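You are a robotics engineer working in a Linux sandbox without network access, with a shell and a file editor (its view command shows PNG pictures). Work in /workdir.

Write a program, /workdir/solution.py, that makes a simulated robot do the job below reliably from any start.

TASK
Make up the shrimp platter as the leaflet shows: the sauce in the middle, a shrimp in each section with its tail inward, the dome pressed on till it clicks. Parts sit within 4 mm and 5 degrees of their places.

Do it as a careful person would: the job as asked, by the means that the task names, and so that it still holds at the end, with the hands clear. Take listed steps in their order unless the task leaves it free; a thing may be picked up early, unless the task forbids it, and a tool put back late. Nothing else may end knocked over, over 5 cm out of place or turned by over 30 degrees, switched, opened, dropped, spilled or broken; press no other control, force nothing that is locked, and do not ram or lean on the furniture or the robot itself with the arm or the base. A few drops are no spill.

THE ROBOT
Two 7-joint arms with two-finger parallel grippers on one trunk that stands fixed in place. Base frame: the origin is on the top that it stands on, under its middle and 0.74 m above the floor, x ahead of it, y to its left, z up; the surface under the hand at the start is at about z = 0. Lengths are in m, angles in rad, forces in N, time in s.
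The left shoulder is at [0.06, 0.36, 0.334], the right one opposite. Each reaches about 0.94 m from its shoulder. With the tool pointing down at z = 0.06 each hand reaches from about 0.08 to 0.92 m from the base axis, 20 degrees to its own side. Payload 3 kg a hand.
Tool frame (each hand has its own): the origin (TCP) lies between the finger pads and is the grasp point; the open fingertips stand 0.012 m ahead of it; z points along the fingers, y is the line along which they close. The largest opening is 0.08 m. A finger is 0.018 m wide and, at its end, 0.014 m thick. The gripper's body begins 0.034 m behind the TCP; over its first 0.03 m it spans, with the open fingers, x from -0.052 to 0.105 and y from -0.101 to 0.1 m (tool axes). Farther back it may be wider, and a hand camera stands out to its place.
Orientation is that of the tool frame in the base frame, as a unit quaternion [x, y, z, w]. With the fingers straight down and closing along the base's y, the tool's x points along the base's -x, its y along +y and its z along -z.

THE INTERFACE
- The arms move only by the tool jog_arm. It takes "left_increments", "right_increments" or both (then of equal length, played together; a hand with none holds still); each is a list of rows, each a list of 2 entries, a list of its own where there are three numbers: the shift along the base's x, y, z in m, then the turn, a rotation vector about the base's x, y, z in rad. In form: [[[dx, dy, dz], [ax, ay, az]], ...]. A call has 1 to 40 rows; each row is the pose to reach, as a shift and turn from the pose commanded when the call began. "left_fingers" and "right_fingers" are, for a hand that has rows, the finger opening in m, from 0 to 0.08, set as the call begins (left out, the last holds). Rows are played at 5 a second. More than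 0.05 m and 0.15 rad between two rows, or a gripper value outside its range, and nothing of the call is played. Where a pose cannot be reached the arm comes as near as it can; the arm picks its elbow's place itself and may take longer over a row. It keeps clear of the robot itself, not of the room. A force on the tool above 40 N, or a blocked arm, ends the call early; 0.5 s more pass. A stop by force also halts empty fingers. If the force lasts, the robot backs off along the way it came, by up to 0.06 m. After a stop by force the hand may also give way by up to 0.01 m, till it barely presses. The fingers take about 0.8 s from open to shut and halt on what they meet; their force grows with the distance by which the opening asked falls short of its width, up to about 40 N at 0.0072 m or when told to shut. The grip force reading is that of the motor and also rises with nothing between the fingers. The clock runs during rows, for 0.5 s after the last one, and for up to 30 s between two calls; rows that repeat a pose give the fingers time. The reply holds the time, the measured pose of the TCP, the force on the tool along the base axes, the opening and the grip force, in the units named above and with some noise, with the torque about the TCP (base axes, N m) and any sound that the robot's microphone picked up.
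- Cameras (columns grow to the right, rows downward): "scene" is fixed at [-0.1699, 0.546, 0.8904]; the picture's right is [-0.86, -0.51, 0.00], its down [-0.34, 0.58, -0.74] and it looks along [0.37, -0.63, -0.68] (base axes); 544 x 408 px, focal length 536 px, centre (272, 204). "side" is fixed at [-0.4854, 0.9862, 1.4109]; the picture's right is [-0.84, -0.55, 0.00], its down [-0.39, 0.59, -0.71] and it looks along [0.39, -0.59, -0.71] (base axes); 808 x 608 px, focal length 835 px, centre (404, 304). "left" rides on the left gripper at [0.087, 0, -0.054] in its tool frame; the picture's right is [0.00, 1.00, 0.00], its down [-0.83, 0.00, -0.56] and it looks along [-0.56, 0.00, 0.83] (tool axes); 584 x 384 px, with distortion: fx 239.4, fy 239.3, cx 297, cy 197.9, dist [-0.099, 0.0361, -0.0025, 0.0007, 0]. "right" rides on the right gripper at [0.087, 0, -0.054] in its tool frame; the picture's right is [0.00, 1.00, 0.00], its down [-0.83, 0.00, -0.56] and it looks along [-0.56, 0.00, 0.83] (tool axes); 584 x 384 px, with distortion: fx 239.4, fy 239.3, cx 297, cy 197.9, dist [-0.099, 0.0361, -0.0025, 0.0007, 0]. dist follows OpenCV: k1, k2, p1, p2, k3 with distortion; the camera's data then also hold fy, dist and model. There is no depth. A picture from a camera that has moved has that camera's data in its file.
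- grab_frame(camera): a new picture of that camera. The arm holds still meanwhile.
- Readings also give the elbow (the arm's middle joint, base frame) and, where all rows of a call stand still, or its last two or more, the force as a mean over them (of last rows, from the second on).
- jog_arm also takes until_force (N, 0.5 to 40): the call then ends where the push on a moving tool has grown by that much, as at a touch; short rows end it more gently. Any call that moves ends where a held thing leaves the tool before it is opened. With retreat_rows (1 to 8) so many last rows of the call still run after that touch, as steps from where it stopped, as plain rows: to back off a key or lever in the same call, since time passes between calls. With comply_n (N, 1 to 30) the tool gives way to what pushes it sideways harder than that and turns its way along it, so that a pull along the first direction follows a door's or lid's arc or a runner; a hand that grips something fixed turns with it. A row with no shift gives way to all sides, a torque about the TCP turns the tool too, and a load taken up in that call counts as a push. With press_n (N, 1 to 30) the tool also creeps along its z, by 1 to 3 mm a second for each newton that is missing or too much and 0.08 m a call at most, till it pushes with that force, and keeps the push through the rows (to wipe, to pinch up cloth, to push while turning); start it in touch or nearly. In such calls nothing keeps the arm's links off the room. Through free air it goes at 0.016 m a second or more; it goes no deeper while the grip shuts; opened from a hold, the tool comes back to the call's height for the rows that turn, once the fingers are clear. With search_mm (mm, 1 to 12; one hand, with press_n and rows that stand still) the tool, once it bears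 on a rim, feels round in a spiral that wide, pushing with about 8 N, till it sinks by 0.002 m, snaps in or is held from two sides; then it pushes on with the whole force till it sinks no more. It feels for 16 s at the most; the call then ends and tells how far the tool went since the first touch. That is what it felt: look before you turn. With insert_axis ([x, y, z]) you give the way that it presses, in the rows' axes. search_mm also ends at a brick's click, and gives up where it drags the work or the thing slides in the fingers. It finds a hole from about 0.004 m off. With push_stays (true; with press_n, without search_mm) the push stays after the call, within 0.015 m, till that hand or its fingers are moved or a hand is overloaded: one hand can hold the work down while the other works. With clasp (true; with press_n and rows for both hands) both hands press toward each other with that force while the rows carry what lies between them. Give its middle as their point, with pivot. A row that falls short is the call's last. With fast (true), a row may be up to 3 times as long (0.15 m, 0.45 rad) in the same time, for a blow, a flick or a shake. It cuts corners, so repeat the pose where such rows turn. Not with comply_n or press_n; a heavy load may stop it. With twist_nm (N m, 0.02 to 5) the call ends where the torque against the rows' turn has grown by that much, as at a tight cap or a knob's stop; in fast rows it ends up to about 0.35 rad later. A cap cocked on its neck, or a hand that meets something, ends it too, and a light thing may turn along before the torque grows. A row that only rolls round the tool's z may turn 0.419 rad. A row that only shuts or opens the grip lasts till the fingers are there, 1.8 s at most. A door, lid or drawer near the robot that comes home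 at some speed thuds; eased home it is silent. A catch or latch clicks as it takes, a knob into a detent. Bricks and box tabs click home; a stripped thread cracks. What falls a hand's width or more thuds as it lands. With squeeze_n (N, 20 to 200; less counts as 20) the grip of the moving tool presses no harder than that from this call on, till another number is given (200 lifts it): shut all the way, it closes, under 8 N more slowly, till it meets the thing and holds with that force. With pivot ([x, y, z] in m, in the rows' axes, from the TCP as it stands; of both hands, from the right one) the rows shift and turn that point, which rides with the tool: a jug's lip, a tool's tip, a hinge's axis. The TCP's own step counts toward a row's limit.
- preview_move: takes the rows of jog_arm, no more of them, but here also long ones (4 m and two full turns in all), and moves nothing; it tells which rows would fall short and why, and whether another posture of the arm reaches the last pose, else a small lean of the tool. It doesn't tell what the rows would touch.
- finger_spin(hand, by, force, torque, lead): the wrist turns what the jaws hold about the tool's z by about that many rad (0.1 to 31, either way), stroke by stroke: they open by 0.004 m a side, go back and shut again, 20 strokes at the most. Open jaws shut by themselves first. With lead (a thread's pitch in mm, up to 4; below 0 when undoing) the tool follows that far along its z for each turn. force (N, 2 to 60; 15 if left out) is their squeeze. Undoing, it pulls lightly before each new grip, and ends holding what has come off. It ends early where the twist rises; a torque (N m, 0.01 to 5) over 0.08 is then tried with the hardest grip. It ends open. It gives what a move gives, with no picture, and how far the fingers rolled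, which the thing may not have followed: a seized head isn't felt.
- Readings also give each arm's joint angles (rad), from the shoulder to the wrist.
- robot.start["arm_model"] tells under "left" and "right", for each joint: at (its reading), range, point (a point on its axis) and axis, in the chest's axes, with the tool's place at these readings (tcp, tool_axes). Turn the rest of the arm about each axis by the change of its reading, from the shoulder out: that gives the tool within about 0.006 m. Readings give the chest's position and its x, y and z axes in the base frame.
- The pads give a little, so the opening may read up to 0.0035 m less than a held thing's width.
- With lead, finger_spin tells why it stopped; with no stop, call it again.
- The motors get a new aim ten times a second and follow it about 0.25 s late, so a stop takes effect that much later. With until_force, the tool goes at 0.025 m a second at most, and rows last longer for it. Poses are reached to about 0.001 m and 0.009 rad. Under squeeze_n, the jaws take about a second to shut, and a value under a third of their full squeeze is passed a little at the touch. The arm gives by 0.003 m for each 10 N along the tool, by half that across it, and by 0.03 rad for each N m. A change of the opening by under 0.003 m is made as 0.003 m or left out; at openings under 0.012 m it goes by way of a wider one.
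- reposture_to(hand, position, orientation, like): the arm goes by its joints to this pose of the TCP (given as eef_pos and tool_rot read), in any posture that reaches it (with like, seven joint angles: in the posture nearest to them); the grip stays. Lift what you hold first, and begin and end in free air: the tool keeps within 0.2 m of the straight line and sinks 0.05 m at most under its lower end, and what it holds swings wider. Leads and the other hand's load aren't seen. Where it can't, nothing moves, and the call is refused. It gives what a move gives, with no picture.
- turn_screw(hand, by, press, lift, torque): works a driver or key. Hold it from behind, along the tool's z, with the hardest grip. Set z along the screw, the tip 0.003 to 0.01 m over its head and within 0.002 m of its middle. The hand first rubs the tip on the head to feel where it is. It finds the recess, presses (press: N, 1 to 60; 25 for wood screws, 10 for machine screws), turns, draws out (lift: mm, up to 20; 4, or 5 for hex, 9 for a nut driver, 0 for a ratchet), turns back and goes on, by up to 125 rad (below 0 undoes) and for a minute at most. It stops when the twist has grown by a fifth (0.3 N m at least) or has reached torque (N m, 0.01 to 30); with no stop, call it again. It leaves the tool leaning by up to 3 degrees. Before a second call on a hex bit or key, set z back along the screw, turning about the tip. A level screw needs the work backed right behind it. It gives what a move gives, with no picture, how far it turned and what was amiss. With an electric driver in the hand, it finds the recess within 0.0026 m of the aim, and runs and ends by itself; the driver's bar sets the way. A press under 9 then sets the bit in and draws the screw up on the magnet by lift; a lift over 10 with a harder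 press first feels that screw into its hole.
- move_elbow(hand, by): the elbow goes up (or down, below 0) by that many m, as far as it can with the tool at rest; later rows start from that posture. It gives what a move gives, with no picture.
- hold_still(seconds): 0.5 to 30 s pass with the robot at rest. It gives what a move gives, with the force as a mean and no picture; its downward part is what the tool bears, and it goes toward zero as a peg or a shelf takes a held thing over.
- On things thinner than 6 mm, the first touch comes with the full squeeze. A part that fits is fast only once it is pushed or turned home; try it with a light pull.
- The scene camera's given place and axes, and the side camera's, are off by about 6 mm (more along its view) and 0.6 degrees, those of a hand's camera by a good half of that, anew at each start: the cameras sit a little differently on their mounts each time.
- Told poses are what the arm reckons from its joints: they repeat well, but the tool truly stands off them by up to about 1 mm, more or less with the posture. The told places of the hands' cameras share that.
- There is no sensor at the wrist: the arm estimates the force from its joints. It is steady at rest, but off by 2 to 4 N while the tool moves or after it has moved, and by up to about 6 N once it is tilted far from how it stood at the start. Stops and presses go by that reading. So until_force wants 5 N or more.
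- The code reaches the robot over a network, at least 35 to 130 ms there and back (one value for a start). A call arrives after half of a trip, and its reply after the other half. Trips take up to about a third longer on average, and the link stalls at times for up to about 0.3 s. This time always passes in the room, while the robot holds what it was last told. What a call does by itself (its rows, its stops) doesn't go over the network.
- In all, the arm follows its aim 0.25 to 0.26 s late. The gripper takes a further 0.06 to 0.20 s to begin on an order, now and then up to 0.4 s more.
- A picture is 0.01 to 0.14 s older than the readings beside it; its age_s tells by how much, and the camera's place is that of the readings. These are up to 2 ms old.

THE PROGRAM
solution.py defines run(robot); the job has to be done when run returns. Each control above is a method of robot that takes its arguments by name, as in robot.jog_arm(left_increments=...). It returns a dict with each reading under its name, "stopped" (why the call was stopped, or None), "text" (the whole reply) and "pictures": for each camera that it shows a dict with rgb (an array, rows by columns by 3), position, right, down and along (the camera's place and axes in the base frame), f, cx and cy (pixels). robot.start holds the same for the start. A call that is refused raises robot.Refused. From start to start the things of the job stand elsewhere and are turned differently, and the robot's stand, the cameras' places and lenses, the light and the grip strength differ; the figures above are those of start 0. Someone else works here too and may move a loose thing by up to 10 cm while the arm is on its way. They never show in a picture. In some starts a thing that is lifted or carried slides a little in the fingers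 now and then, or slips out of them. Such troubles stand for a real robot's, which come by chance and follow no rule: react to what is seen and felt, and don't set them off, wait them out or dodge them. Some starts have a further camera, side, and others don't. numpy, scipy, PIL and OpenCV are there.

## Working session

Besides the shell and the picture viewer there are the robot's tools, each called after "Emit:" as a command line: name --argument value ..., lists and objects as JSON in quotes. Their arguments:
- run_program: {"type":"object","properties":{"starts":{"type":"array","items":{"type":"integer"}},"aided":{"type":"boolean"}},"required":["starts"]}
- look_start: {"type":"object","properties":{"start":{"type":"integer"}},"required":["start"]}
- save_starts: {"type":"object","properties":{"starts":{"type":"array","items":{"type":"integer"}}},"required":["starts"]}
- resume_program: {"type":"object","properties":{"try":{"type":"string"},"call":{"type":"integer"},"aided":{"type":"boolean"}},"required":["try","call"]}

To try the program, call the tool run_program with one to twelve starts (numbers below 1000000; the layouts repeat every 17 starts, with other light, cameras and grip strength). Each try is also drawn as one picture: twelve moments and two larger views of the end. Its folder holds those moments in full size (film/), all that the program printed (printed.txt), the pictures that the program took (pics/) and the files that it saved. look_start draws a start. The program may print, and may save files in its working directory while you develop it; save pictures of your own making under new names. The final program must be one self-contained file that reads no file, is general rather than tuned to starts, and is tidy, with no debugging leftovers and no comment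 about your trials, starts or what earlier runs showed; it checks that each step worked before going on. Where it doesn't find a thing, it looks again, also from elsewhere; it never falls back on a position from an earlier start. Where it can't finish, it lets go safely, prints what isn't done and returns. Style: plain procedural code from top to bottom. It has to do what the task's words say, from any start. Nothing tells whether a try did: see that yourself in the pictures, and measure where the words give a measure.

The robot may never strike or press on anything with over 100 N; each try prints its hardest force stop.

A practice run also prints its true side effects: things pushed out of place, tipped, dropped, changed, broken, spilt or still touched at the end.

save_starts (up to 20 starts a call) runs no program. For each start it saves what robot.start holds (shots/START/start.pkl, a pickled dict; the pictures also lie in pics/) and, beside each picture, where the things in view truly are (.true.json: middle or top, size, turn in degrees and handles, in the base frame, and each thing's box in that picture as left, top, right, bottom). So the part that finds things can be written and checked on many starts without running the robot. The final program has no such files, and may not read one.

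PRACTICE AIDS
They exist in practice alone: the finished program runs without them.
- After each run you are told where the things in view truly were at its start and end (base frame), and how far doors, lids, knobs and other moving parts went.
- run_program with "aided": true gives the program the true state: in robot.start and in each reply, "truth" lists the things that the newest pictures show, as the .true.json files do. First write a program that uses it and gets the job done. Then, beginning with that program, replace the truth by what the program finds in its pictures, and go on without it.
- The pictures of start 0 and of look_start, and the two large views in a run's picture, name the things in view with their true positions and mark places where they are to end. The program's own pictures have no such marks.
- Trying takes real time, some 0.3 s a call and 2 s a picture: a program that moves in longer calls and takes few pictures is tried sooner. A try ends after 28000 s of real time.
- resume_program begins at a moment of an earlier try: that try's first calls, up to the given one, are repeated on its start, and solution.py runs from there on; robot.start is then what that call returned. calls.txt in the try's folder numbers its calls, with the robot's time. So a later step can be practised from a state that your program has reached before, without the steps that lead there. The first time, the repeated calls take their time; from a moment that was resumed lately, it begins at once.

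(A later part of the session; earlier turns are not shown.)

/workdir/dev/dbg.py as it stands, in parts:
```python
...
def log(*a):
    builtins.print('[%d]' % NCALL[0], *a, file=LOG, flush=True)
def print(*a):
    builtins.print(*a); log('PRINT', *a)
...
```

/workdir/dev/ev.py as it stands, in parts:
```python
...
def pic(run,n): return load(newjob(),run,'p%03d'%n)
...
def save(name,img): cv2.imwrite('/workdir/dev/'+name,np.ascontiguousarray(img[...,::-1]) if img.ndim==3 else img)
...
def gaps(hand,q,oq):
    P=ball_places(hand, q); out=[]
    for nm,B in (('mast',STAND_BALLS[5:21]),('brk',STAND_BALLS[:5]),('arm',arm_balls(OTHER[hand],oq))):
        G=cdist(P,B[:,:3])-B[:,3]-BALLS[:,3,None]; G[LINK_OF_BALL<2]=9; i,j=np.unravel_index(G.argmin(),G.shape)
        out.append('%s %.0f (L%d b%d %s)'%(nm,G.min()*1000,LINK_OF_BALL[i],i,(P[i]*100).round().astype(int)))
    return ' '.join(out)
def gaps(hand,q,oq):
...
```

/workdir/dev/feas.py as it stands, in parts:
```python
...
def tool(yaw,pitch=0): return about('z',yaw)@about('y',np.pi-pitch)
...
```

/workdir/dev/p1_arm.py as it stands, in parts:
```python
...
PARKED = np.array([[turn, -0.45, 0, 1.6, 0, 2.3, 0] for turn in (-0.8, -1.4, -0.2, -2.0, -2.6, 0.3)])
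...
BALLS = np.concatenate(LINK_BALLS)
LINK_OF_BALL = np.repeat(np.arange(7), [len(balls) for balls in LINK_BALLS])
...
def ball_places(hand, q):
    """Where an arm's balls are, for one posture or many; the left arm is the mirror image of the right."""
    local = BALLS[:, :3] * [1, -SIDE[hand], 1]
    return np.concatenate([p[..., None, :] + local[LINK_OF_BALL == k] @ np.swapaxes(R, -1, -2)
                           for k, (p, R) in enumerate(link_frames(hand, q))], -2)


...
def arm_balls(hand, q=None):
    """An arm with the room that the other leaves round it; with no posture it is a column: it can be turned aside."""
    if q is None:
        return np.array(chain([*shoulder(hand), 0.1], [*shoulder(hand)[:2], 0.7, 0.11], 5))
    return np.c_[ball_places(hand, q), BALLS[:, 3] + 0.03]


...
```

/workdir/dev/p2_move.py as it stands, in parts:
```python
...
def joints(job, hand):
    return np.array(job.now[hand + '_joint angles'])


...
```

```bash
cd /workdir/dev; W=150 ./lg 059_start806 285 480 "choose\|feel\|STOP\|SHORT\|PRINT\|lifted\|tilt" | cut -c1-150| grep -v "LS.*share 0.9" | head -40; echo; W=170 ./lg 059_start766 240 312 | cut -c1-170; cat > t12.py <<'E'
from ev import *
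for run,n in (('059_start766',None),):
    import re
    L=[l for l in open(f'/workdir/runs/{run}/log.txt') if l.startswith('[257]') and 'pic' in l]
    n=int(re.search(r'pic \[(\d+)',L[0]).group(1)); p=pic(run,n); job=p.job
    ql,qr=joints(job,'left'),joints(job,'right'); print(ql,qr,p.tool[0])
    print(gaps('left',ql,qr)); P=ball_places('left',ql); O=arm_balls('right',qr)
    G=cdist(P,O[:,:3])-O[:,3]+0.03-BALLS[:,3,None]; i,j=np.unravel_index(G.argmin(),G.shape); print(G.min(),LINK_OF_BALL[i],LINK_OF_BALL[j],P[i]*100,O[j]*100)
    save('m1.png',p.raw)
print(PARKED)
E
python t12.py
```

```text
[287] feel 0.8 [-0.3 0.7 -0.1] z 24.2 F [ 1.9 0.4 -0.5]
[291] CH (0.051 -0.108 0.000 y103.5) left place op 30 dir 95 pitch 8 cost 0.7 rise 0.0 [ 0.3 1.1 1.3 2.3 -1.2 1.1 -2.1]
[308] feel 0.5 [-0.1 -0.2 -0.5] z 15.9 F [3.4 0.8 1.1]
[310] lifted gap 19.6 20 N
[321] feel 0.8 [ 0.7 0.1 -0.4] z 27.4 F [1.1 1.5 0. ]
[325] CH (0.034 -0.234 0.000 y-11.4) left drag 11,54 [-10. -6.5 18.5] op 0 dir 0 pitch 30 follow 0.00 cost 8.5 rise 0.0 [ 0.9 0.8 1. 2.2 1.2 -0.5 -1.6
[339] feel 4.8 [-0.7 -0.1 -4.7] z 30.3 F [ 1.3 0.8 -0.7]
[340] SHORT 23.3 ["left hand out of reach, approached as far as the arm can: row 9 (row 9: the arm would meet the robot's body; short by 0.003 m and 0
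[344] CH (0.043 -0.211 0.000 y-13.4) left drag 26,48 [-11. -3. 18.5] op 0 dir -15 pitch 30 follow 0.00 cost 8.5 rise 0.0 [ 0.7 0.8 1.1 2.2 1.5 -0.4 -2
[349] CH (0.036 -0.235 0.000 y-14.3) left drag 14,53 [-10. -6.5 18.5] op 0 dir 0 pitch 30 follow 0.00 cost 8.5 rise 0.0 [ 0.9 0.7 0.9 2.2 1.2 -0.4 -1.
[360] feel 4.1 [-0.3 0.7 -4. ] z 29.5 F [0.9 2.3 0.1]
[361] SHORT 27.4 ["left hand out of reach, approached as far as the arm can: row 8 (row 8: the arm would meet the robot's body; short by 0.003 m and 0
[365] CH (0.043 -0.214 0.000 y-14.5) left drag 14,53 [-10. -6.5 18.5] op 0 dir 0 pitch 30 follow 0.00 cost 8.5 rise 0.0 [ 0.6 0.7 0.8 2.2 -2. 0.2 1.3]
[371] CH (0.039 -0.232 0.000 y-16.3) left drag 15,53 [-10. -6.5 18.5] op 0 dir 0 pitch 30 follow 0.00 cost 8.5 rise 0.0 [ 0.8 0.8 1. 2.2 1.2 -0.5 -1.7
[383] feel 0.5 [-0.3 0.2 0.4] z 25.7 F [ 0.8 1.6 -0.1]
[384] STOP jog_arm stopped in row 9 (left hand): the force on the tool changed by as much as was as '' {'until_force': 8}
[388] CH (0.044 -0.211 0.000 y-16.2) left drag 15,53 [-10. -6.5 18.5] op 0 dir 0 pitch 30 follow 0.00 cost 8.5 rise 0.0 [ 0.5 0.7 0.9 2.3 -1.9 0.2 1.2
[401] feel 0.5 [ 0. -0.4 -0.3] z 26.1 F [0.1 1.6 0.8]
[402] STOP jog_arm stopped in row 9 (left hand): the force on the tool changed by as much as was as '' {'until_force': 8}
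[404] PRINT the shrimp could not be gripped
[453] CH (0.384 0.073 0.007 y-42.4) right place op 27 dir 95 pitch 0 follow 0.30 cost 1.5 rise 0.0 [ 0.9 0.4 0. 2.3 -0. 0.4 1.6]
[467] feel 0.7 [ 0.3 -0. -0.7] z 23.1 F [0.1 0.3 2.6]
[469] lifted gap 19.4 20 N

[240] feel 0.9 [-0.8 0.3 0.3] z 23.8 F [-0.2 0.5 0.2]
[241] fingers 26.0 -> 25.5 0 N
[244] PP [40] (0.537 0.190 0.000 y1.7) [0. 0.] share 0.96
[244] LS [40] (0.453 0.185 0.007 y-178.8) moved 1.7 share 0.76 err [1. 0.8 0. ] yaw 0.2 REL [-1.5 0.3] -0.6
[244] CH (0.222 -0.236 0.005 y177.0 l16.8) left place op 30 dir 95 pitch 8 follow 0.12 cost 6.1 rise 0.8 [ 1.5 0.6 -0.2 1.8 -0. 0.8 -1.7]
[249] DEVIATES [ 0.2 0. -0. 1.7 0. 1.7 -0.9] [ 0.1 0. 0.1 1.7 0. 1.7 -0.9]
[250] REF it found no way there [ 1.5 0.6 -0.2 1.8 -0. 0.8 -1.7]
[251] REF it found no way there [ 1.5 0.6 -0.2 1.8 -0. 0.8 -1.7]
[252] REF it found no way there [ 1.5 0.6 -0.2 1.8 -0. 0.8 -1.7]
[253] REF it found no way there [ 1.5 0.6 -0.2 1.8 -0. 0.8 -1.7]
[254] SHORT 7.0 ['left hand out of reach, approached as far as the arm can: row 3 (row 3: the arm would meet the other arm; short by 0.007 m and 0.017 rad)']
[255] SHORT 7.1 ['left hand out of reach, approached as far as the arm can: row 1 (row 1: the arm would meet the other arm; short by 0.007 m and 0.017 rad)']
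[257] LS [41] (0.222 -0.236 0.005 y177.0 l16.8) moved 0.0 share 0.28 err [0.5 1.2 0.4] yaw 2.0 tilt 15 
[257] PRINT the shrimp is not where it was seen
[258] SHORT 55.6 ['left hand out of reach, approached as far as the arm can: row 1 (row 1: the arm would meet the other arm; short by 0.01 m and 0.0 rad)']
[283] survey
[293] DEVIATES [ 0.4 -0. -0.6 1.9 0. 1.5 -0.6] [ 0.2 -0. -0.4 1.9 0. 1.5 -0.6]
[303] PP [48, 49, 50, 51, 52] (0.538 0.190 0.000 y0.0) [0. 0.] share 0.99
[303] locate sauce cup pic [48, 49, 50, 51, 52] (0.538 0.189 0.007 y0.0) moved 2.2 share 0.99 REL [ 0.1 -0.7] -0.0
[303] CHECK 0.7/-1.3 0.0/-1.4 1.2/0.3
[303] found 8 upturned 0 platter (0.538 0.190 0.000 y1.7) board [ 357. -109.] [254. 278.] mount [ 1.2 0.4 -4.5 -1.7 -0. 0.3] [-3.3 -2.5 1.1 6.1 -1. -5. ]
[303] CH (0.222 -0.236 0.005 y176.9 l18.0) left place [-3.5 7. 6. ] op 30 dir 95 pitch 16 cost 5.3 rise 0.0 [ 0.9 0.8 0.5 1.6 -0.4 1.1 -1.5]
[310] LS [53] (0.222 -0.236 0.005 y176.9 l18.0) moved 0.0 share 0.43 err [ 0.9 1.1 -0.4] yaw 1.9 tilt 15 
[310] PRINT the shrimp is not where it was seen
[ 1.4  0.6 -0.   1.8 -0.1  0.8 -1.7] [-1.9 -0.4 -0.   1.6 -0.   2.3  0. ] [ 0.2 -0.3  0.1]
  col 60/67 sh 21/- arm 51/- foot 65/29
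0.021449649701729676 5 0 [ 20.  -28.4  33.9] [ 13.  -38.6  33.4   8.6]
[[-0.8 -0.5  0.   1.6  0.   2.3  0. ]
 [-1.4 -0.5  0.   1.6  0.   2.3  0. ]
 [-0.2 -0.5  0.   1.6  0.   2.3  0. ]
 [-2.  -0.5  0.   1.6  0.   2.3  0. ]
 [-2.6 -0.5  0.   1.6  0.   2.3  0. ]
 [ 0.3 -0.5  0.   1.6  0.   2.3  0. ]]
```

```bash
cd /workdir; ls; ls dev | head -100; wc -l dev/p?_*.py; cat dev/mk.sh 2>/dev/null || cat mk.sh
```

```text
__pycache__
dev
dev_bak_a
dev_bak_b
dev_bak_c
pics
runs
shots
solution.py
start0
a.txt
b.txt
ba.py
bite.py
body.py
build.sh
cache_010_start1.pkl
cache_010_start12.pkl
cache_010_start16.pkl
cache_010_start6.pkl
cache_010_start7.pkl
cache_010_start9.pkl
cache_014_start107.pkl
cache_014_start109.pkl
cache_014_start114.pkl
cache_014_start2.pkl
cal2_039_start214.pkl
cal2_039_start217.pkl
cal2_040_start204.pkl
cal2_040_start206.pkl
cal2_040_start207.pkl
cal2_040_start208.pkl
cal2_040_start209.pkl
cal2_040_start210.pkl
cal2_041_start313.pkl
cal2_041_start314.pkl
cal2_041_start317.pkl
cal2_041_start318.pkl
cal2_041_start320.pkl
cal2_041_start321.pkl
cal2_046_start411.pkl
cal5r.npy
cal_(-0.5,0).pkl
cal_(0,-1).pkl
cal_0.pkl
cal_2.pkl
collect.py
common.py
corners.pkl
dbg.py
ds.py
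e1.py
e2.py
e3.py
e4.py
e5.py
e6.py
e7.py
ev.py
ev2.py
ev3.py
ev4.py
ev5.py
ev6.py
exp.py
feas.py
final_a.py
final_b.py
fix1.py
fix10.py
fix11.py
fix12.py
fix13.py
fix14.py
fix2.py
fix3.py
fix4.py
fix5.py
fix6.py
fix7.py
fix8.py
fix9.py
holds.py
ih.pkl
ih.py
ih_build.py
ih_out.pkl
inj.py
inj2.py
inj3.py
kin.py
leaf.py
leaf2.py
leaf3.py
leaf4.py
lg
lib0.py
lib1.py
m1.png
m2.png
m3.png
mast.py
mk.sh
o0.txt
o2.txt
off.py
ortho.py
p0_head.py
p1_arm.py
p2_move.py
   26 dev/p0_head.py
  180 dev/p1_arm.py
  189 dev/p2_move.py
  192 dev/p3_see.py
  198 dev/p4_find.py
  269 dev/p5_things.py
  263 dev/p6_grip.py
  322 dev/p7_job.py
 1639 total
#!/bin/bash
cd /workdir/dev; ./build.sh p0_head.py p1_arm.py p2_move.py p3_see.py p4_find.py p5_things.py p6_grip.py p7_job.py "$@"
```

```bash
cd /workdir/dev; cat p6_grip.py
```

```text
# ---------------------------------------------------------------- taking and setting down

def cluttered(job, xy):
    return pixels(job.clutter.astype(np.float32), ((xy - TABLE[0, 0]) / TABLE_CELL)[None, :, ::-1])[0] > 0.5


def hand_points(grip):
    """Points on the underside of the hand, in its axes: first those of the fingertips, then the others."""
    tips = [[x, s * y, 0.012] for s in (-1, 1) for x in np.linspace(-0.009, 0.009, 5)
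            for y in np.linspace(grip.width / 2, grip.opening / 2 + 0.014, 7)]
    flanks = [[x, s * (grip.opening / 2 + out), z] for s in (-1, 1) for x in (-0.01, 0.01)
              for out, z in ((0.018, 0), (0.026, -0.012))]
    body = [[x, y, -0.034] for x in (-0.02, 0.02) for y in np.linspace(-0.1, 0.1, 11)]
    body += [[x, y, -0.037] for x in (-0.05, 0.06, 0.08, 0.1) for y in (-0.02, 0, 0.02)]
    return np.array(tips), np.array(flanks + body)


def tool_for(pose, grip):
    """The tool's pose for a grip on a thing at this pose; it follows the thing's lean, sideways only so far."""
    axes = (about('z', pose[3]) if grip.use in ('turn', 'drag') else axes_of(pose)) @ grip.axes
    roll = np.arctan(axes[2, 1] / axes[2, 2])
    axes = axes @ about('x', np.clip(roll, -grip.follow, grip.follow) - roll) @ about('y', -grip.pitch)
    return placed(pose, grip.point) - 0.0085 * axes[:, 2], axes


def rise_for(job, thing, points, clearance):
    """By how much points must be raised to clear all but one thing."""
    return max(0, (ground(job, points[:, :2], thing) + clearance - points[:, 2]).max())


def grip_place(job, thing, grip):
    """The tool's pose for a grip, raised off what lies under it, and what the grip costs there."""
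    p, R = tool_for(thing.pose, grip)
    tips, body = (p + points @ R.T for points in hand_points(grip))
    rise = rise_for(job, thing, tips, grip.clearance)
    if rise > 0.006 or rise_for(job, thing, body, 0.003) > rise:
        return p, R, np.inf
    low = np.r_[tips, body][np.r_[tips, body][:, 2] < 0.038]
    askew = abs((R.T @ axes_of(thing.pose) @ grip.axes)[1, 2])
    cost = grip.cost + 1000 * rise * (1 + rise / 0.0015) + 4000 * askew ** 2 * grip.width
    return p + rise * UP, R, cost + 4 * cluttered(job, np.r_[low[:, :2], [p[:2]]]).any()


def doubt(tried, hand, p, R):
    """A cost for a grip that is like those which were tried before."""
    return sum(1 + (hand == hand0 and np.trace(R0.T @ R) > 2.98)
               for hand0, p0, R0 in tried if norm(p - p0) < 0.016 and abs(R[:, 1] @ R0[:, 1]) > 0.96)


def mistrust(job):
    """The last grip has failed: it counts as three tries."""
    job.tried += job.tried[-1:] * 2


def choose_grip(job, thing, onward, tried):
    """The easiest hand, grip and posture to take a thing with; onward tells what it costs to go on from there."""
    options = sorted(((*grip_place(job, thing, grip), grip) for grip in thing.kind.grips), key=lambda option: option[2])
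    least, best = np.inf, None
    for p, R, cost, grip in options:
        if cost >= least:
            break
        for hand in SIDE:
            effort, q = approach_posture(job, hand, p, R, -0.07 * R[:, 2])
            total = cost + effort + doubt(tried, hand, p, R)
            if total < least:
                total += 0.1 * abs(q - joints(job, hand)).max() + onward(hand, grip, q)
                if total < least:
                    least, best = total, (hand, grip, q)
    if best is None:
        raise OutOfReach(f'no hand can get at the {thing.kind.name}')
    return best


def shift_of(kind, pose, earlier):
    return norm(placed(pose, kind.columns[:, :3]) - placed(earlier, kind.columns[:, :3]), axis=1).max()


def come_over(job, thing, onward):
    """Brings a hand over a thing, till two looks in a row agree on how it lies; one that leans needs all the views."""
    tried, pictures, changed = job.tried, [], True
    for look in range(8):
        if changed:
            hand, grip, q = choose_grip(job, thing, onward, tried)
        p, R, cost = grip_place(job, thing, grip)
        job.tried = tried + [(hand, p, R)]
        kind, earlier, close = thing.kind, thing.pose, not changed
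        go_to(job, hand, p - (0.045 if close else 0.07) * R[:, 2], R, joints(job, hand) if close else q, grip.opening)
        pictures.append(take_picture(job, hand))
        locate(job, pictures[-1:], thing)
        leans = lean_of(thing.pose) + lean_of(earlier) > 0
        if thing.kind is not kind or norm((thing.pose - earlier)[:2]) > (0.02 if leans else 0.006):
            pictures = pictures[-1:]
        elif len(pictures) > 1 and leans:
            thing.pose = earlier
            locate(job, pictures[-4:], thing)
        changed = (thing.kind is not kind or shift_of(kind, thing.pose, earlier) > 0.009
                   or lean_of(thing.pose - earlier) > 0.1 or grip_place(job, thing, grip)[2] > cost + 2 + look)
        if close and not changed and len(pictures) > 1:
            return hand, grip
    raise Trouble(f'the {thing.kind.name} does not lie still')


def pinch(job, hand, grip, kind):
    """Asks the fingers to shut past the thing's width; returns that opening, or None if they meet nothing."""
    for narrower in (0, 0.004)[:1 if grip.use == 'place' else 2]:
        asked = max(grip.width - kind.squeeze - narrower, 0.007)
        gap = set_fingers(job, hand, asked, rows=5, squeeze_n=kind.force)
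        if gap - asked > 0.4 * kind.squeeze and job.now[hand + '_gripper_force'] > 4:
            return asked
    return None


def drag(job, hand, shrimp, grip):
    """Pulls a shrimp along with the fingertips that rest on it; if the hand can't rise at the end, it goes back."""
    p, R = tool_pose(job, hand)
    slide(job, hand, p + about('z', shrimp.pose[3]) @ grip.way, R, step=0.004, until_force=8)
    end = tool_pose(job, hand)[0]
    shrimp.pose = shrimp.pose + np.r_[0.85 * (end - p)[:2], 0, 0, 0, 0]
    if not in_reach(job, hand, end - 0.05 * R[:, 2], R):
        slide(job, hand, p + 0.002 * UP, R, step=0.004, until_force=8)


def take(job, thing, onward):
    """Grips a thing where it lies."""
    for _ in range(4):
        hand, grip = come_over(job, thing, onward)
        p, R, _ = grip_place(job, thing, grip)
        if not in_reach(job, hand, p, R):
            continue
        slide(job, hand, p - 0.018 * R[:, 2], R, step=0.005, until_force=8)
        if not job.now['stopped'] and feel_down(job, hand, p, R) < (0.008 if grip.use == 'drag' else 0.003):
            if grip.use == 'drag':
                drag(job, hand, thing, grip)
            elif asked := pinch(job, hand, grip, thing.kind):
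                back = 0.2 * UP - 0.8 * R[:, 2]
                back *= max(0.02, thing.kind.carried - thing.pose[2]) / back[2]
                job.held = SimpleNamespace(
                    thing=thing, hand=hand, grip=grip, asked=asked, gap=job.now[hand + '_finger_gap'], given_up=False,
                    taken=(p, R), lifted=(p + back, R), inside=(tool_pose(job, hand), thing.pose))
                return job.held
            else:
                set_fingers(job, hand, grip.opening)
                mistrust(job)
        draw_back(job, hand, 0.05)
    raise Trouble(f'the {thing.kind.name} could not be gripped')


def has_slipped(job):
    held = job.held
    return job.now[held.hand + '_finger_gap'] - held.asked < 0.3 * (held.gap - held.asked)


def seen_in_hand(picture, kind, pose):
    """A held thing's pose: as reckoned, unless the picture clearly shows that it has slid down or turned."""
    near, share = fit([picture], kind.shapes[:1], pose, kind.free, (3, 2))
    fits = [fit([picture], kind.shapes[:1], pose - [0, 0, slid, 0, 0, 0], kind.free, (16, 10, 6, 3, 2))
            for slid in (0, 0.007, 0.014)]
    seen, best = max(fits + [(near, share)], key=lambda entry: entry[1])
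    unmoved = share if shift_of(kind, near, pose) < 0.0025 else 0
    return seen if best > max(0.7, unmoved + 0.15) and shift_of(kind, seen, pose) > 0.0025 else pose


def follow_hold(job, picture=None):
    """Checks the hold and sets the held thing's pose from the tool's, and from a picture: it may have slid."""
    held, kind = job.held, job.held.thing.kind
    if has_slipped(job) and not held.given_up:
        mistrust(job)
        raise Trouble(f'the {kind.name} has slipped out of the fingers')
    (p0, R0), pose = held.inside
    p, R = tool_pose(job, held.hand)
    axes = R @ R0.T @ axes_of(pose)
    lean = np.cross(UP, axes[:, 2]) / np.sinc(np.arccos(min(axes[2, 2], 1)) / np.pi)
    level = Rotation.from_rotvec(-lean).as_matrix() @ axes
    pose = np.r_[p + R @ R0.T @ (pose[:3] - p0), np.arctan2(level[1, 0], level[0, 0]), lean[:2]]
    if picture is not None:
        pose = seen_in_hand(picture, kind, pose)
    held.thing.pose, held.inside = pose, ((p, R), pose)


def lift(job):
    slide(job, job.held.hand, *job.held.lifted, step=0.008)
    follow_hold(job)


def level_way(job, hand, q, goal, axes, radius):
    """The cost and the postures of a low, even way to a pose of the tool, for a load of this radius."""
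    p, R = link_frames(hand, q)[-1]
    turn = axes @ R.T
    yaw = np.arctan2(turn[1, 0] - turn[0, 1], turn[0, 0] + turn[1, 1])
    rest = Rotation.from_matrix(R.T @ about('z', -yaw) @ axes).as_rotvec()
    best = (np.inf, None)
    for bend in (0, 0.15, -0.15, 0.3, -0.3):
        for turn in (yaw, yaw - 2 * np.pi * np.sign(yaw)):
            parts = np.linspace(0, 1, int(max(norm(goal - p) / 0.06, abs(turn) / 0.4, norm(rest) / 0.2)) + 2)[1:, None]
            points = p + parts * (goal - p) + bend * np.sin(np.pi * parts) * np.cross(UP, goal - p)
            way = [q]
            for (part,), point in zip(parts, points):
                between = about('z', turn * part) @ R @ Rotation.from_rotvec(rest * part).as_matrix()
                way.append(easiest_posture(job, hand, point, between, way[-1])[1])
                if way[-1] is None:
                    break
            else:
                gap = np.minimum(beside_feet(points), room_gap(job, points * [1, 1, 0] + 0.04 * UP)).min() - radius
                cost = strain(job, hand, np.array(way[1:])).mean() + 0.1 * abs(turn) + 200 * max(0.015 - gap, 0)
                if cost < best[0]:
                    best = cost, way[1:]
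        if best[0] < 1:
            break
    return best


def carry(job, p, R, q):
    """Carries the held thing low and gently; if there is no such way, the arm swings to the posture q."""
    held = job.held
    way = level_way(job, held.hand, joints(job, held.hand), p, R, held.thing.kind.radius)[1]
    if way:
        for leg, q in enumerate(way):
            make_room(job, held.hand, way[leg:])
            turn_joints(job, held.hand, q)
            follow_hold(job)
    elif q is None:
        raise Trouble(f'there is no way to carry the {held.thing.kind.name}')
    go_to(job, held.hand, p, R, joints(job, held.hand) if way else q)
    follow_hold(job)


def carry_over(job, place, q):
    held = job.held
    carry(job, *tool_for(level_pose(place, held.thing.kind.carried, place[3]), held.grip), q)


def look_at_load(job):
    """Over the platter: checks its place and the load; the fingers hide too much of a shrimp to measure it."""
    picture = take_picture(job, job.held.hand)
    follow_hold(job, None if job.held.thing.kind is A_SHRIMP else picture)
    locate_platter(job, [picture])


def tool_to_place(job, place):
    """The tool's pose that brings the held thing to a place, or as low over it as the fingertips allow."""
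    held = job.held
    p, R = tool_pose(job, held.hand)
    turn = axes_of(place) @ axes_of(held.thing.pose).T
    p, R = place[:3] + turn @ (p - held.thing.pose[:3]), turn @ R
    return p + rise_for(job, held.thing, p + hand_points(held.grip)[0] @ R.T, 0.001) * UP, R


def lower(job, p, R):
    """Lowers the held thing till it is at the pose or touches close over it."""
    hand = job.held.hand
    slide(job, hand, p + 0.015 * UP, R, step=0.006, until_force=8)
    follow_hold(job)
    short = feel_down(job, hand, p, R)
    follow_hold(job)
    if short > 0.008:
        raise Trouble(f'something is in the way of the {job.held.thing.kind.name}')


def release(job, opening):
    hand = job.held.hand
    set_fingers(job, hand, opening)
    job.held = None
    draw_back(job, hand, 0.06)
```

```bash
cd /workdir/dev; cat p7_job.py; cat sub.py
```

```text
# ---------------------------------------------------------------- the job

def easiest_place(job, hand, grip, poses, later=0.0):
    """Of some poses for a held thing, the one that the hand sets it down in most easily: cost, pose, posture.

    Each pose costs this much more than the one before it, which tips the choice only.
    """
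    options = [(np.inf, np.inf, None, None)]
    for rank, pose in enumerate(poses):
        p, R = tool_for(pose, grip)
        if not rise_for(job, job.held and job.held.thing, p + hand_points(grip)[1][8:] @ R.T, -0.002):
            cost, q = approach_posture(job, hand, p, R, 0.06 * UP)
            options.append((cost + later * rank, cost, pose, q))
    return min(options, key=lambda option: option[0])[1:]


def check_placed(job, hand, thing):
    picture = take_picture(job, hand)
    locate_platter(job, [picture])
    locate(job, [picture], thing)


def put_cup(job):
    """The sauce cup goes into the well in the middle."""
    cup = job.cup
    for _ in range(4):
        if cup_is_in(job):
            break
        wells = [level_pose(job.platter, 0.007, yaw) for yaw in np.arange(8) * np.pi / 4]
        held = take(job, cup, lambda hand, grip, q: easiest_place(job, hand, grip, wells[::2])[0])
        lift(job)
        cost, well, q = easiest_place(job, held.hand, held.grip, wells)
        carry_over(job, well, q)
        look_at_load(job)
        lower(job, *tool_to_place(job, level_pose(job.platter, 0.0065, cup.pose[3])))
        release(job, held.grip.opening)
        check_placed(job, held.hand, cup)
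    if not cup_is_in(job):
        raise Trouble('the sauce cup does not sit in the middle')


def lay_in_section(job, place, q):
    held = job.held
    carry_over(job, place, q)
    look_at_load(job)
    lower(job, *tool_to_place(job, place))
    release(job, 0.026)
    check_placed(job, held.hand, held.thing)


def free_spots(job):
    """Level spots with nothing near them, those between the board's middle and the table's first."""
    around = grid((0, 0), (0.05, 0.05), 0.01).reshape(-1, 2)
    spots = grid((0.32, 0), (0.1, 0.4), 0.02).reshape(-1, 2)
    heights = ground(job, spots[:, None] + around, job.held.thing)
    free = (np.ptp(heights, axis=1) == 0) & (heights[:, 0] < 0.01) & ~cluttered(job, spots)
    handiest = (job.board.middle + [0.32, 0]) / 2
    return sorted(np.c_[spots, heights[:, 0]][free], key=lambda spot: norm(spot[:2] - handiest))[::3]


def lay_aside(job):
    """Lays the held shrimp flat on a free spot, where it is easy to get at."""
    held, shrimp = job.held, job.held.thing
    for spot in free_spots(job):
        yaws = job.random.uniform(0, np.pi / 4) + np.arange(8) * np.pi / 4
        poses = [level_pose(spot, spot[2], yaw) for yaw in yaws]
        handy = [pose for pose in poses if any(easiest_place(job, held.hand, grip, [pose])[0] < 2
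                                               for grip in shrimp.kind.grips if grip.use == 'turn')]
        cost, pose, q = easiest_place(job, held.hand, held.grip, handy or poses)
        if cost < 3:
            break
    else:
        raise Trouble('there is no free spot to lay a shrimp on')
    carry_over(job, pose, q)
    p, R = tool_pose(job, held.hand)
    points = np.r_[placed(shrimp.pose, shrimp.kind.shapes[0].rings.reshape(-1, 3)), p + hand_points(held.grip)[0] @ R.T]
    lower(job, p + (pose[2] + 0.001 - points[:, 2].min()) * UP, R)
    release(job, held.grip.opening)
    shrimp.pose = pose


def turn_over(job):
    """Turns the held shrimp on past its edge, low over a free spot, and lets it tip onto its right side."""
    held, hand = job.held, job.held.hand
    underside = np.array([[0, 0, -1], [0.8, 0, -0.6], [-0.8, 0, -0.6], [0, 0.8, -0.6], [0, -0.8, -0.6]])
    options = []
    for spot in free_spots(job)[:12]:
        for yaw in np.arange(12) * np.pi / 6:
            p, R = spot + 0.058 * UP, pointing_down(yaw, -1.53)
            cost, q = approach_posture(job, hand, p, R, 0.07 * UP)
            if cost < np.inf:
                P = ball_places(hand, q) - 0.07 * UP
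                low = (P[:, None] + underside * BALLS[:, 3, None, None])[P[:, 2] < 0.2].reshape(-1, 3)
                clear = not rise_for(job, held.thing, low, 0.003) and not cluttered(job, low[:, :2]).any()
                if clear and low[:, 1].min() > -0.6:
                    options.append((cost + 0.4 * norm(q - joints(job, hand)), p, R, q))
    if not options:
        raise Trouble('there is no room to turn a shrimp over')
    _, p, R, q = min(options, key=lambda option: option[0])
    carry(job, p + 0.07 * UP, R, q)
    slide(job, hand, p, R, step=0.005, until_force=10)
    set_fingers(job, hand, 0.04)
    job.held = None
    slide(job, hand, p + 0.09 * UP, R)
    shrimp = held.thing
    shrimp.kind, shrimp.pose = A_SHRIMP, level_pose(p, p[2] - 0.058, np.arctan2(R[1, 2], R[0, 2]) - np.pi / 2)


def drag_cost(job, shrimp, grip):
    """What it costs to drag a shrimp: the less, the more room it gains; inf if it would run into something."""
    here = placed(shrimp.pose, shrimp.kind.columns[:, :3])[:, :2]
    there = here + (about('z', shrimp.pose[3]) @ grip.way)[:2]
    level = max(ground(job, here, shrimp).max(), shrimp.pose[2])
    leaves_platter = off_centre(job, shrimp) < 0.15 and norm(grip.way) > 0.02
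    if leaves_platter or not on_table(job, there[None]).all() or ground(job, there, shrimp).max() > level + 0.003:
        return np.inf
    around = grid((0, 0), (0.02, 0.02), 0.004).reshape(-1, 1, 2)
    before, after = ((ground(job, around + body, shrimp) > 0.016).mean() for body in (here, there))
    return 6 * (after + 0.01) / (before + 0.01) if before > 0.02 else 4 + 10 * (norm(grip.way) < 0.02)


def put_shrimp(job, shrimp):
    """Takes a shrimp and brings it one step on: into a section if the grip allows that."""
    places, known = free_sections(job, shrimp), {}

    def best_section(hand, grip):
        key = hand, grip.pitch, grip.axes.tobytes()
        if grip.use == 'place' and key not in known:
            known[key] = easiest_place(job, hand, grip, places, later=0.4)
        return known[key] if grip.use == 'place' else (np.inf, None, None)

    def onward(hand, grip, q):
        if grip.use == 'drag':
            return drag_cost(job, shrimp, grip)
        return min(best_section(hand, grip)[0], 4) * (grip.use != 'turn')
    held = take(job, shrimp, onward)
    lift(job)
    cost, place, q = best_section(held.hand, held.grip)
    up_in_hand = axes_of(shrimp.pose)[:, 2] @ tool_pose(job, held.hand)[1]
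    exact = abs(job.now[held.hand + '_finger_gap'] - held.grip.width) < 0.0012
    if held.grip.use == 'turn':
        turn_over(job)
    elif exact and cost < np.inf and up_in_hand @ tool_for(place, held.grip)[1][2] > np.cos(0.14):
        lay_in_section(job, place, q)
    else:
        lay_aside(job)


def turn_of(job, shrimp):
    """Shrimps astray on the platter go first, then the others from the board's middle out, the stubborn ones last."""
    tries = sum(norm(p[:2] - shrimp.pose[:2]) < 0.03 for _, p, _ in job.tried)
    on_platter = off_centre(job, shrimp) < 0.16
    return not (on_platter and shrimp.views), tries // 3, on_platter, norm(shrimp.pose[:2] - job.board.middle)


def put_next_shrimp(job, loose):
    """Works on the first shrimp that a hand can get at."""
    for shrimp in sorted(loose, key=lambda shrimp: turn_of(job, shrimp)):
        try:
            return put_shrimp(job, shrimp)
        except OutOfReach:
            continue
    raise Trouble('no hand can get at the shrimps that are left')


def put_shrimps(job):
    """A shrimp goes into each section; then all of them and the cup are measured from several sides."""
    checked = True
    for _ in range(24):
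        loose = [shrimp for shrimp in job.shrimps if not shrimp_is_in(job, shrimp)]
        if loose:
            put_next_shrimp(job, loose)
            checked = False
        elif not checked:
            check_platter(job, look_at_platter(job, 'left') + look_at_platter(job, 'right'))
            put_cup(job)
            checked = True
        elif len(job.shrimps) == 8:
            return
        else:
            raise Trouble(f'only {len(job.shrimps)} shrimps are seen')
    raise Trouble('the shrimps do not come to lie in their places')


def dome_way(job, hand, q, place):
    """The cost of carrying the dome from a posture to over a place, and the tool's pose there."""
    R = link_frames(hand, q)[-1][1]
    p = level_pose(place, A_DOME.carried + 0.071)[:3] - 0.0085 * R[:, 2]
    best = (np.inf, p, R)
    for turn in (0, -0.6, 0.6, -1.2, 1.2):
        cost = level_way(job, hand, q, p, about('z', turn) @ R, A_DOME.radius)[0]
        if cost < best[0]:
            best = cost, p, about('z', turn) @ R
        if cost < 1:
            break
    return best


def take_dome(job, place):
    take(job, job.dome, lambda hand, grip, q: dome_way(job, hand, q, place)[0])


def carry_dome(job, place):
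    """Lifts the held dome, levels it and carries it over a place."""
    hand, dome = job.held.hand, job.dome
    if dome.pose[2] < A_DOME.carried - 0.015:
        lift(job)
    slide(job, hand, *tool_to_place(job, level_pose(dome.pose, A_DOME.carried, dome.pose[3])))
    follow_hold(job)
    carry(job, *dome_way(job, hand, joints(job, hand), place)[1:], None)


def put_dome_back(job):
    carry_dome(job, job.dome_place)
    lower(job, *tool_to_place(job, level_pose(job.dome_place, 0, job.dome.pose[3])))


def dome_sits(job, height):
    return off_centre(job, job.dome) < 0.004 and lean_of(job.dome.pose) < 0.04 and job.dome.pose[2] < height


def set_dome_on(job):
    """The dome goes on the filled platter and stays in the hand."""
    job.dome_place = job.dome.pose
    take_dome(job, job.platter)
    carry_dome(job, job.platter)
    look_at_load(job)
    lower(job, *tool_to_place(job, level_pose(job.platter, 0.014, job.dome.pose[3])))


def press_dome(job):
    """Presses the held dome down a millimetre at a time till it clicks, lets go and looks at how it sits."""
    hand = job.held.hand
    for _ in range(18):
        if job.clicked or job.now[hand + '_force'][2] > 32:
            break
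        job.clicked = 'snap' in nudge(job, hand, -0.001).get('heard', '')
    nudge(job, hand, ARM_GIVE * job.now[hand + '_force'][2])
    release(job, job.held.grip.opening)
    locate(job, [take_picture(job, hand)], job.dome)
    if not (job.clicked and dome_sits(job, 0.018)):
        raise Trouble('the dome has not clicked home')


def put_back(job):
    """Brings the held cup or shrimp back to where it was taken; one that dangles is let go a little higher."""
    held = job.held
    (p, R), (over, axes) = tool_pose(job, held.hand), held.lifted
    slide(job, held.hand, p + max(over[2] - p[2], 0.002) * UP, R, step=0.008)
    p, R = held.taken
    carry(job, over, axes, approach_posture(job, held.hand, p, R, over - p)[1])
    feel_down(job, held.hand, p - 0.025 * held.given_up * R[:, 2], R)


def let_go(job):
    """Puts back what a hand holds, and lifts both hands. A shrimp that has slipped may still hang on a finger."""
    held = job.held
    if held is not None:
        command(job, 'hold_still', seconds=0.5)
        held.given_up = has_slipped(job)
        try:
            if held.thing.kind.name == 'shrimp' or not held.given_up:
                (put_dome_back if held.thing is job.dome else put_back)(job)
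        except (Trouble, job.robot.Refused):
            p, R = tool_pose(job, held.hand)
            if not has_slipped(job):
                feel_down(job, held.hand, np.r_[p[:2], 0.02], R)
        release(job, held.grip.opening)
    for hand in SIDE:
        height = tool_pose(job, hand)[0][2]
        if height < 0.14:
            draw_back(job, hand, 0.15 - height)


def still_to_do(job):
    """The steps that aren't done, as far as is known."""
    steps = []
    if job.platter is None or job.cup is None or not cup_is_in(job):
        steps.append('the sauce cup is not in the middle')
    placed_right = sum(shrimp_is_in(job, shrimp) for shrimp in job.shrimps)
    if placed_right < 8:
        steps.append(f'{8 - placed_right} of the sections lack a shrimp that lies right')
    return steps + ['the dome is not pressed home']


def raise_hands(job):
    """Brings both hands up and back from the leaflet, whose place isn't known yet."""
    for hand, side in SIDE.items():
        p, R = tool_pose(job, hand)
        slide(job, hand, np.array([0.42, side * max(0.25, side * p[1]), 0.4]), R, step=0.04)


def make_up_platter(job):
    """Does what is left of the job, as the table looks now."""
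    pictures = look_over_table(job)
    if job.dome_place is not None and off_centre(job, job.dome) < 0.26:
        take_dome(job, job.dome_place)
        if not dome_sits(job, 0.022):
            raise Trouble('the dome lies askew')
    else:
        find_the_rest(job, pictures)
        put_cup(job)
        put_shrimps(job)
        set_dome_on(job)
    press_dome(job)


def run(robot):
    job = SimpleNamespace(robot=robot, now=robot.start, random=np.random.default_rng(0), looks=0, tried=[],
                          wood={}, mount={hand: np.zeros(6) for hand in SIDE}, held=None, clicked=False,
                          platter=None, board=None, cup=None, shrimps=[], dome=None, dome_place=None,
                          leaflet=SimpleNamespace(foot=np.array([0.48, 0, 0]), yaw=0.0, half_width=1.0))
    raise_hands(job)
    for _ in range(ROUNDS):
        try:
            make_up_platter(job)
            print('The shrimp platter is made up and its dome has clicked home.')
            return
        except (Trouble, robot.Refused) as trouble:
            print(f'{trouble}; looking again')
            let_go(job)
    print('Not done:', '; '.join(still_to_do(job)))
def sub(f,*pairs):
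    s=open('/workdir/dev/'+f).read()
    for a,b in zip(pairs[::2],pairs[1::2]):
        assert s.count(a)==1,(f,a,s.count(a))
        s=s.replace(a,b)
    open('/workdir/dev/'+f,'w').write(s)
def cut(f,first,last,new):
    s=open('/workdir/dev/'+f).read(); i=s.index(first); j=s.index(last,i) if last else len(s)
    open('/workdir/dev/'+f,'w').write(s[:i]+new+s[j:])
```

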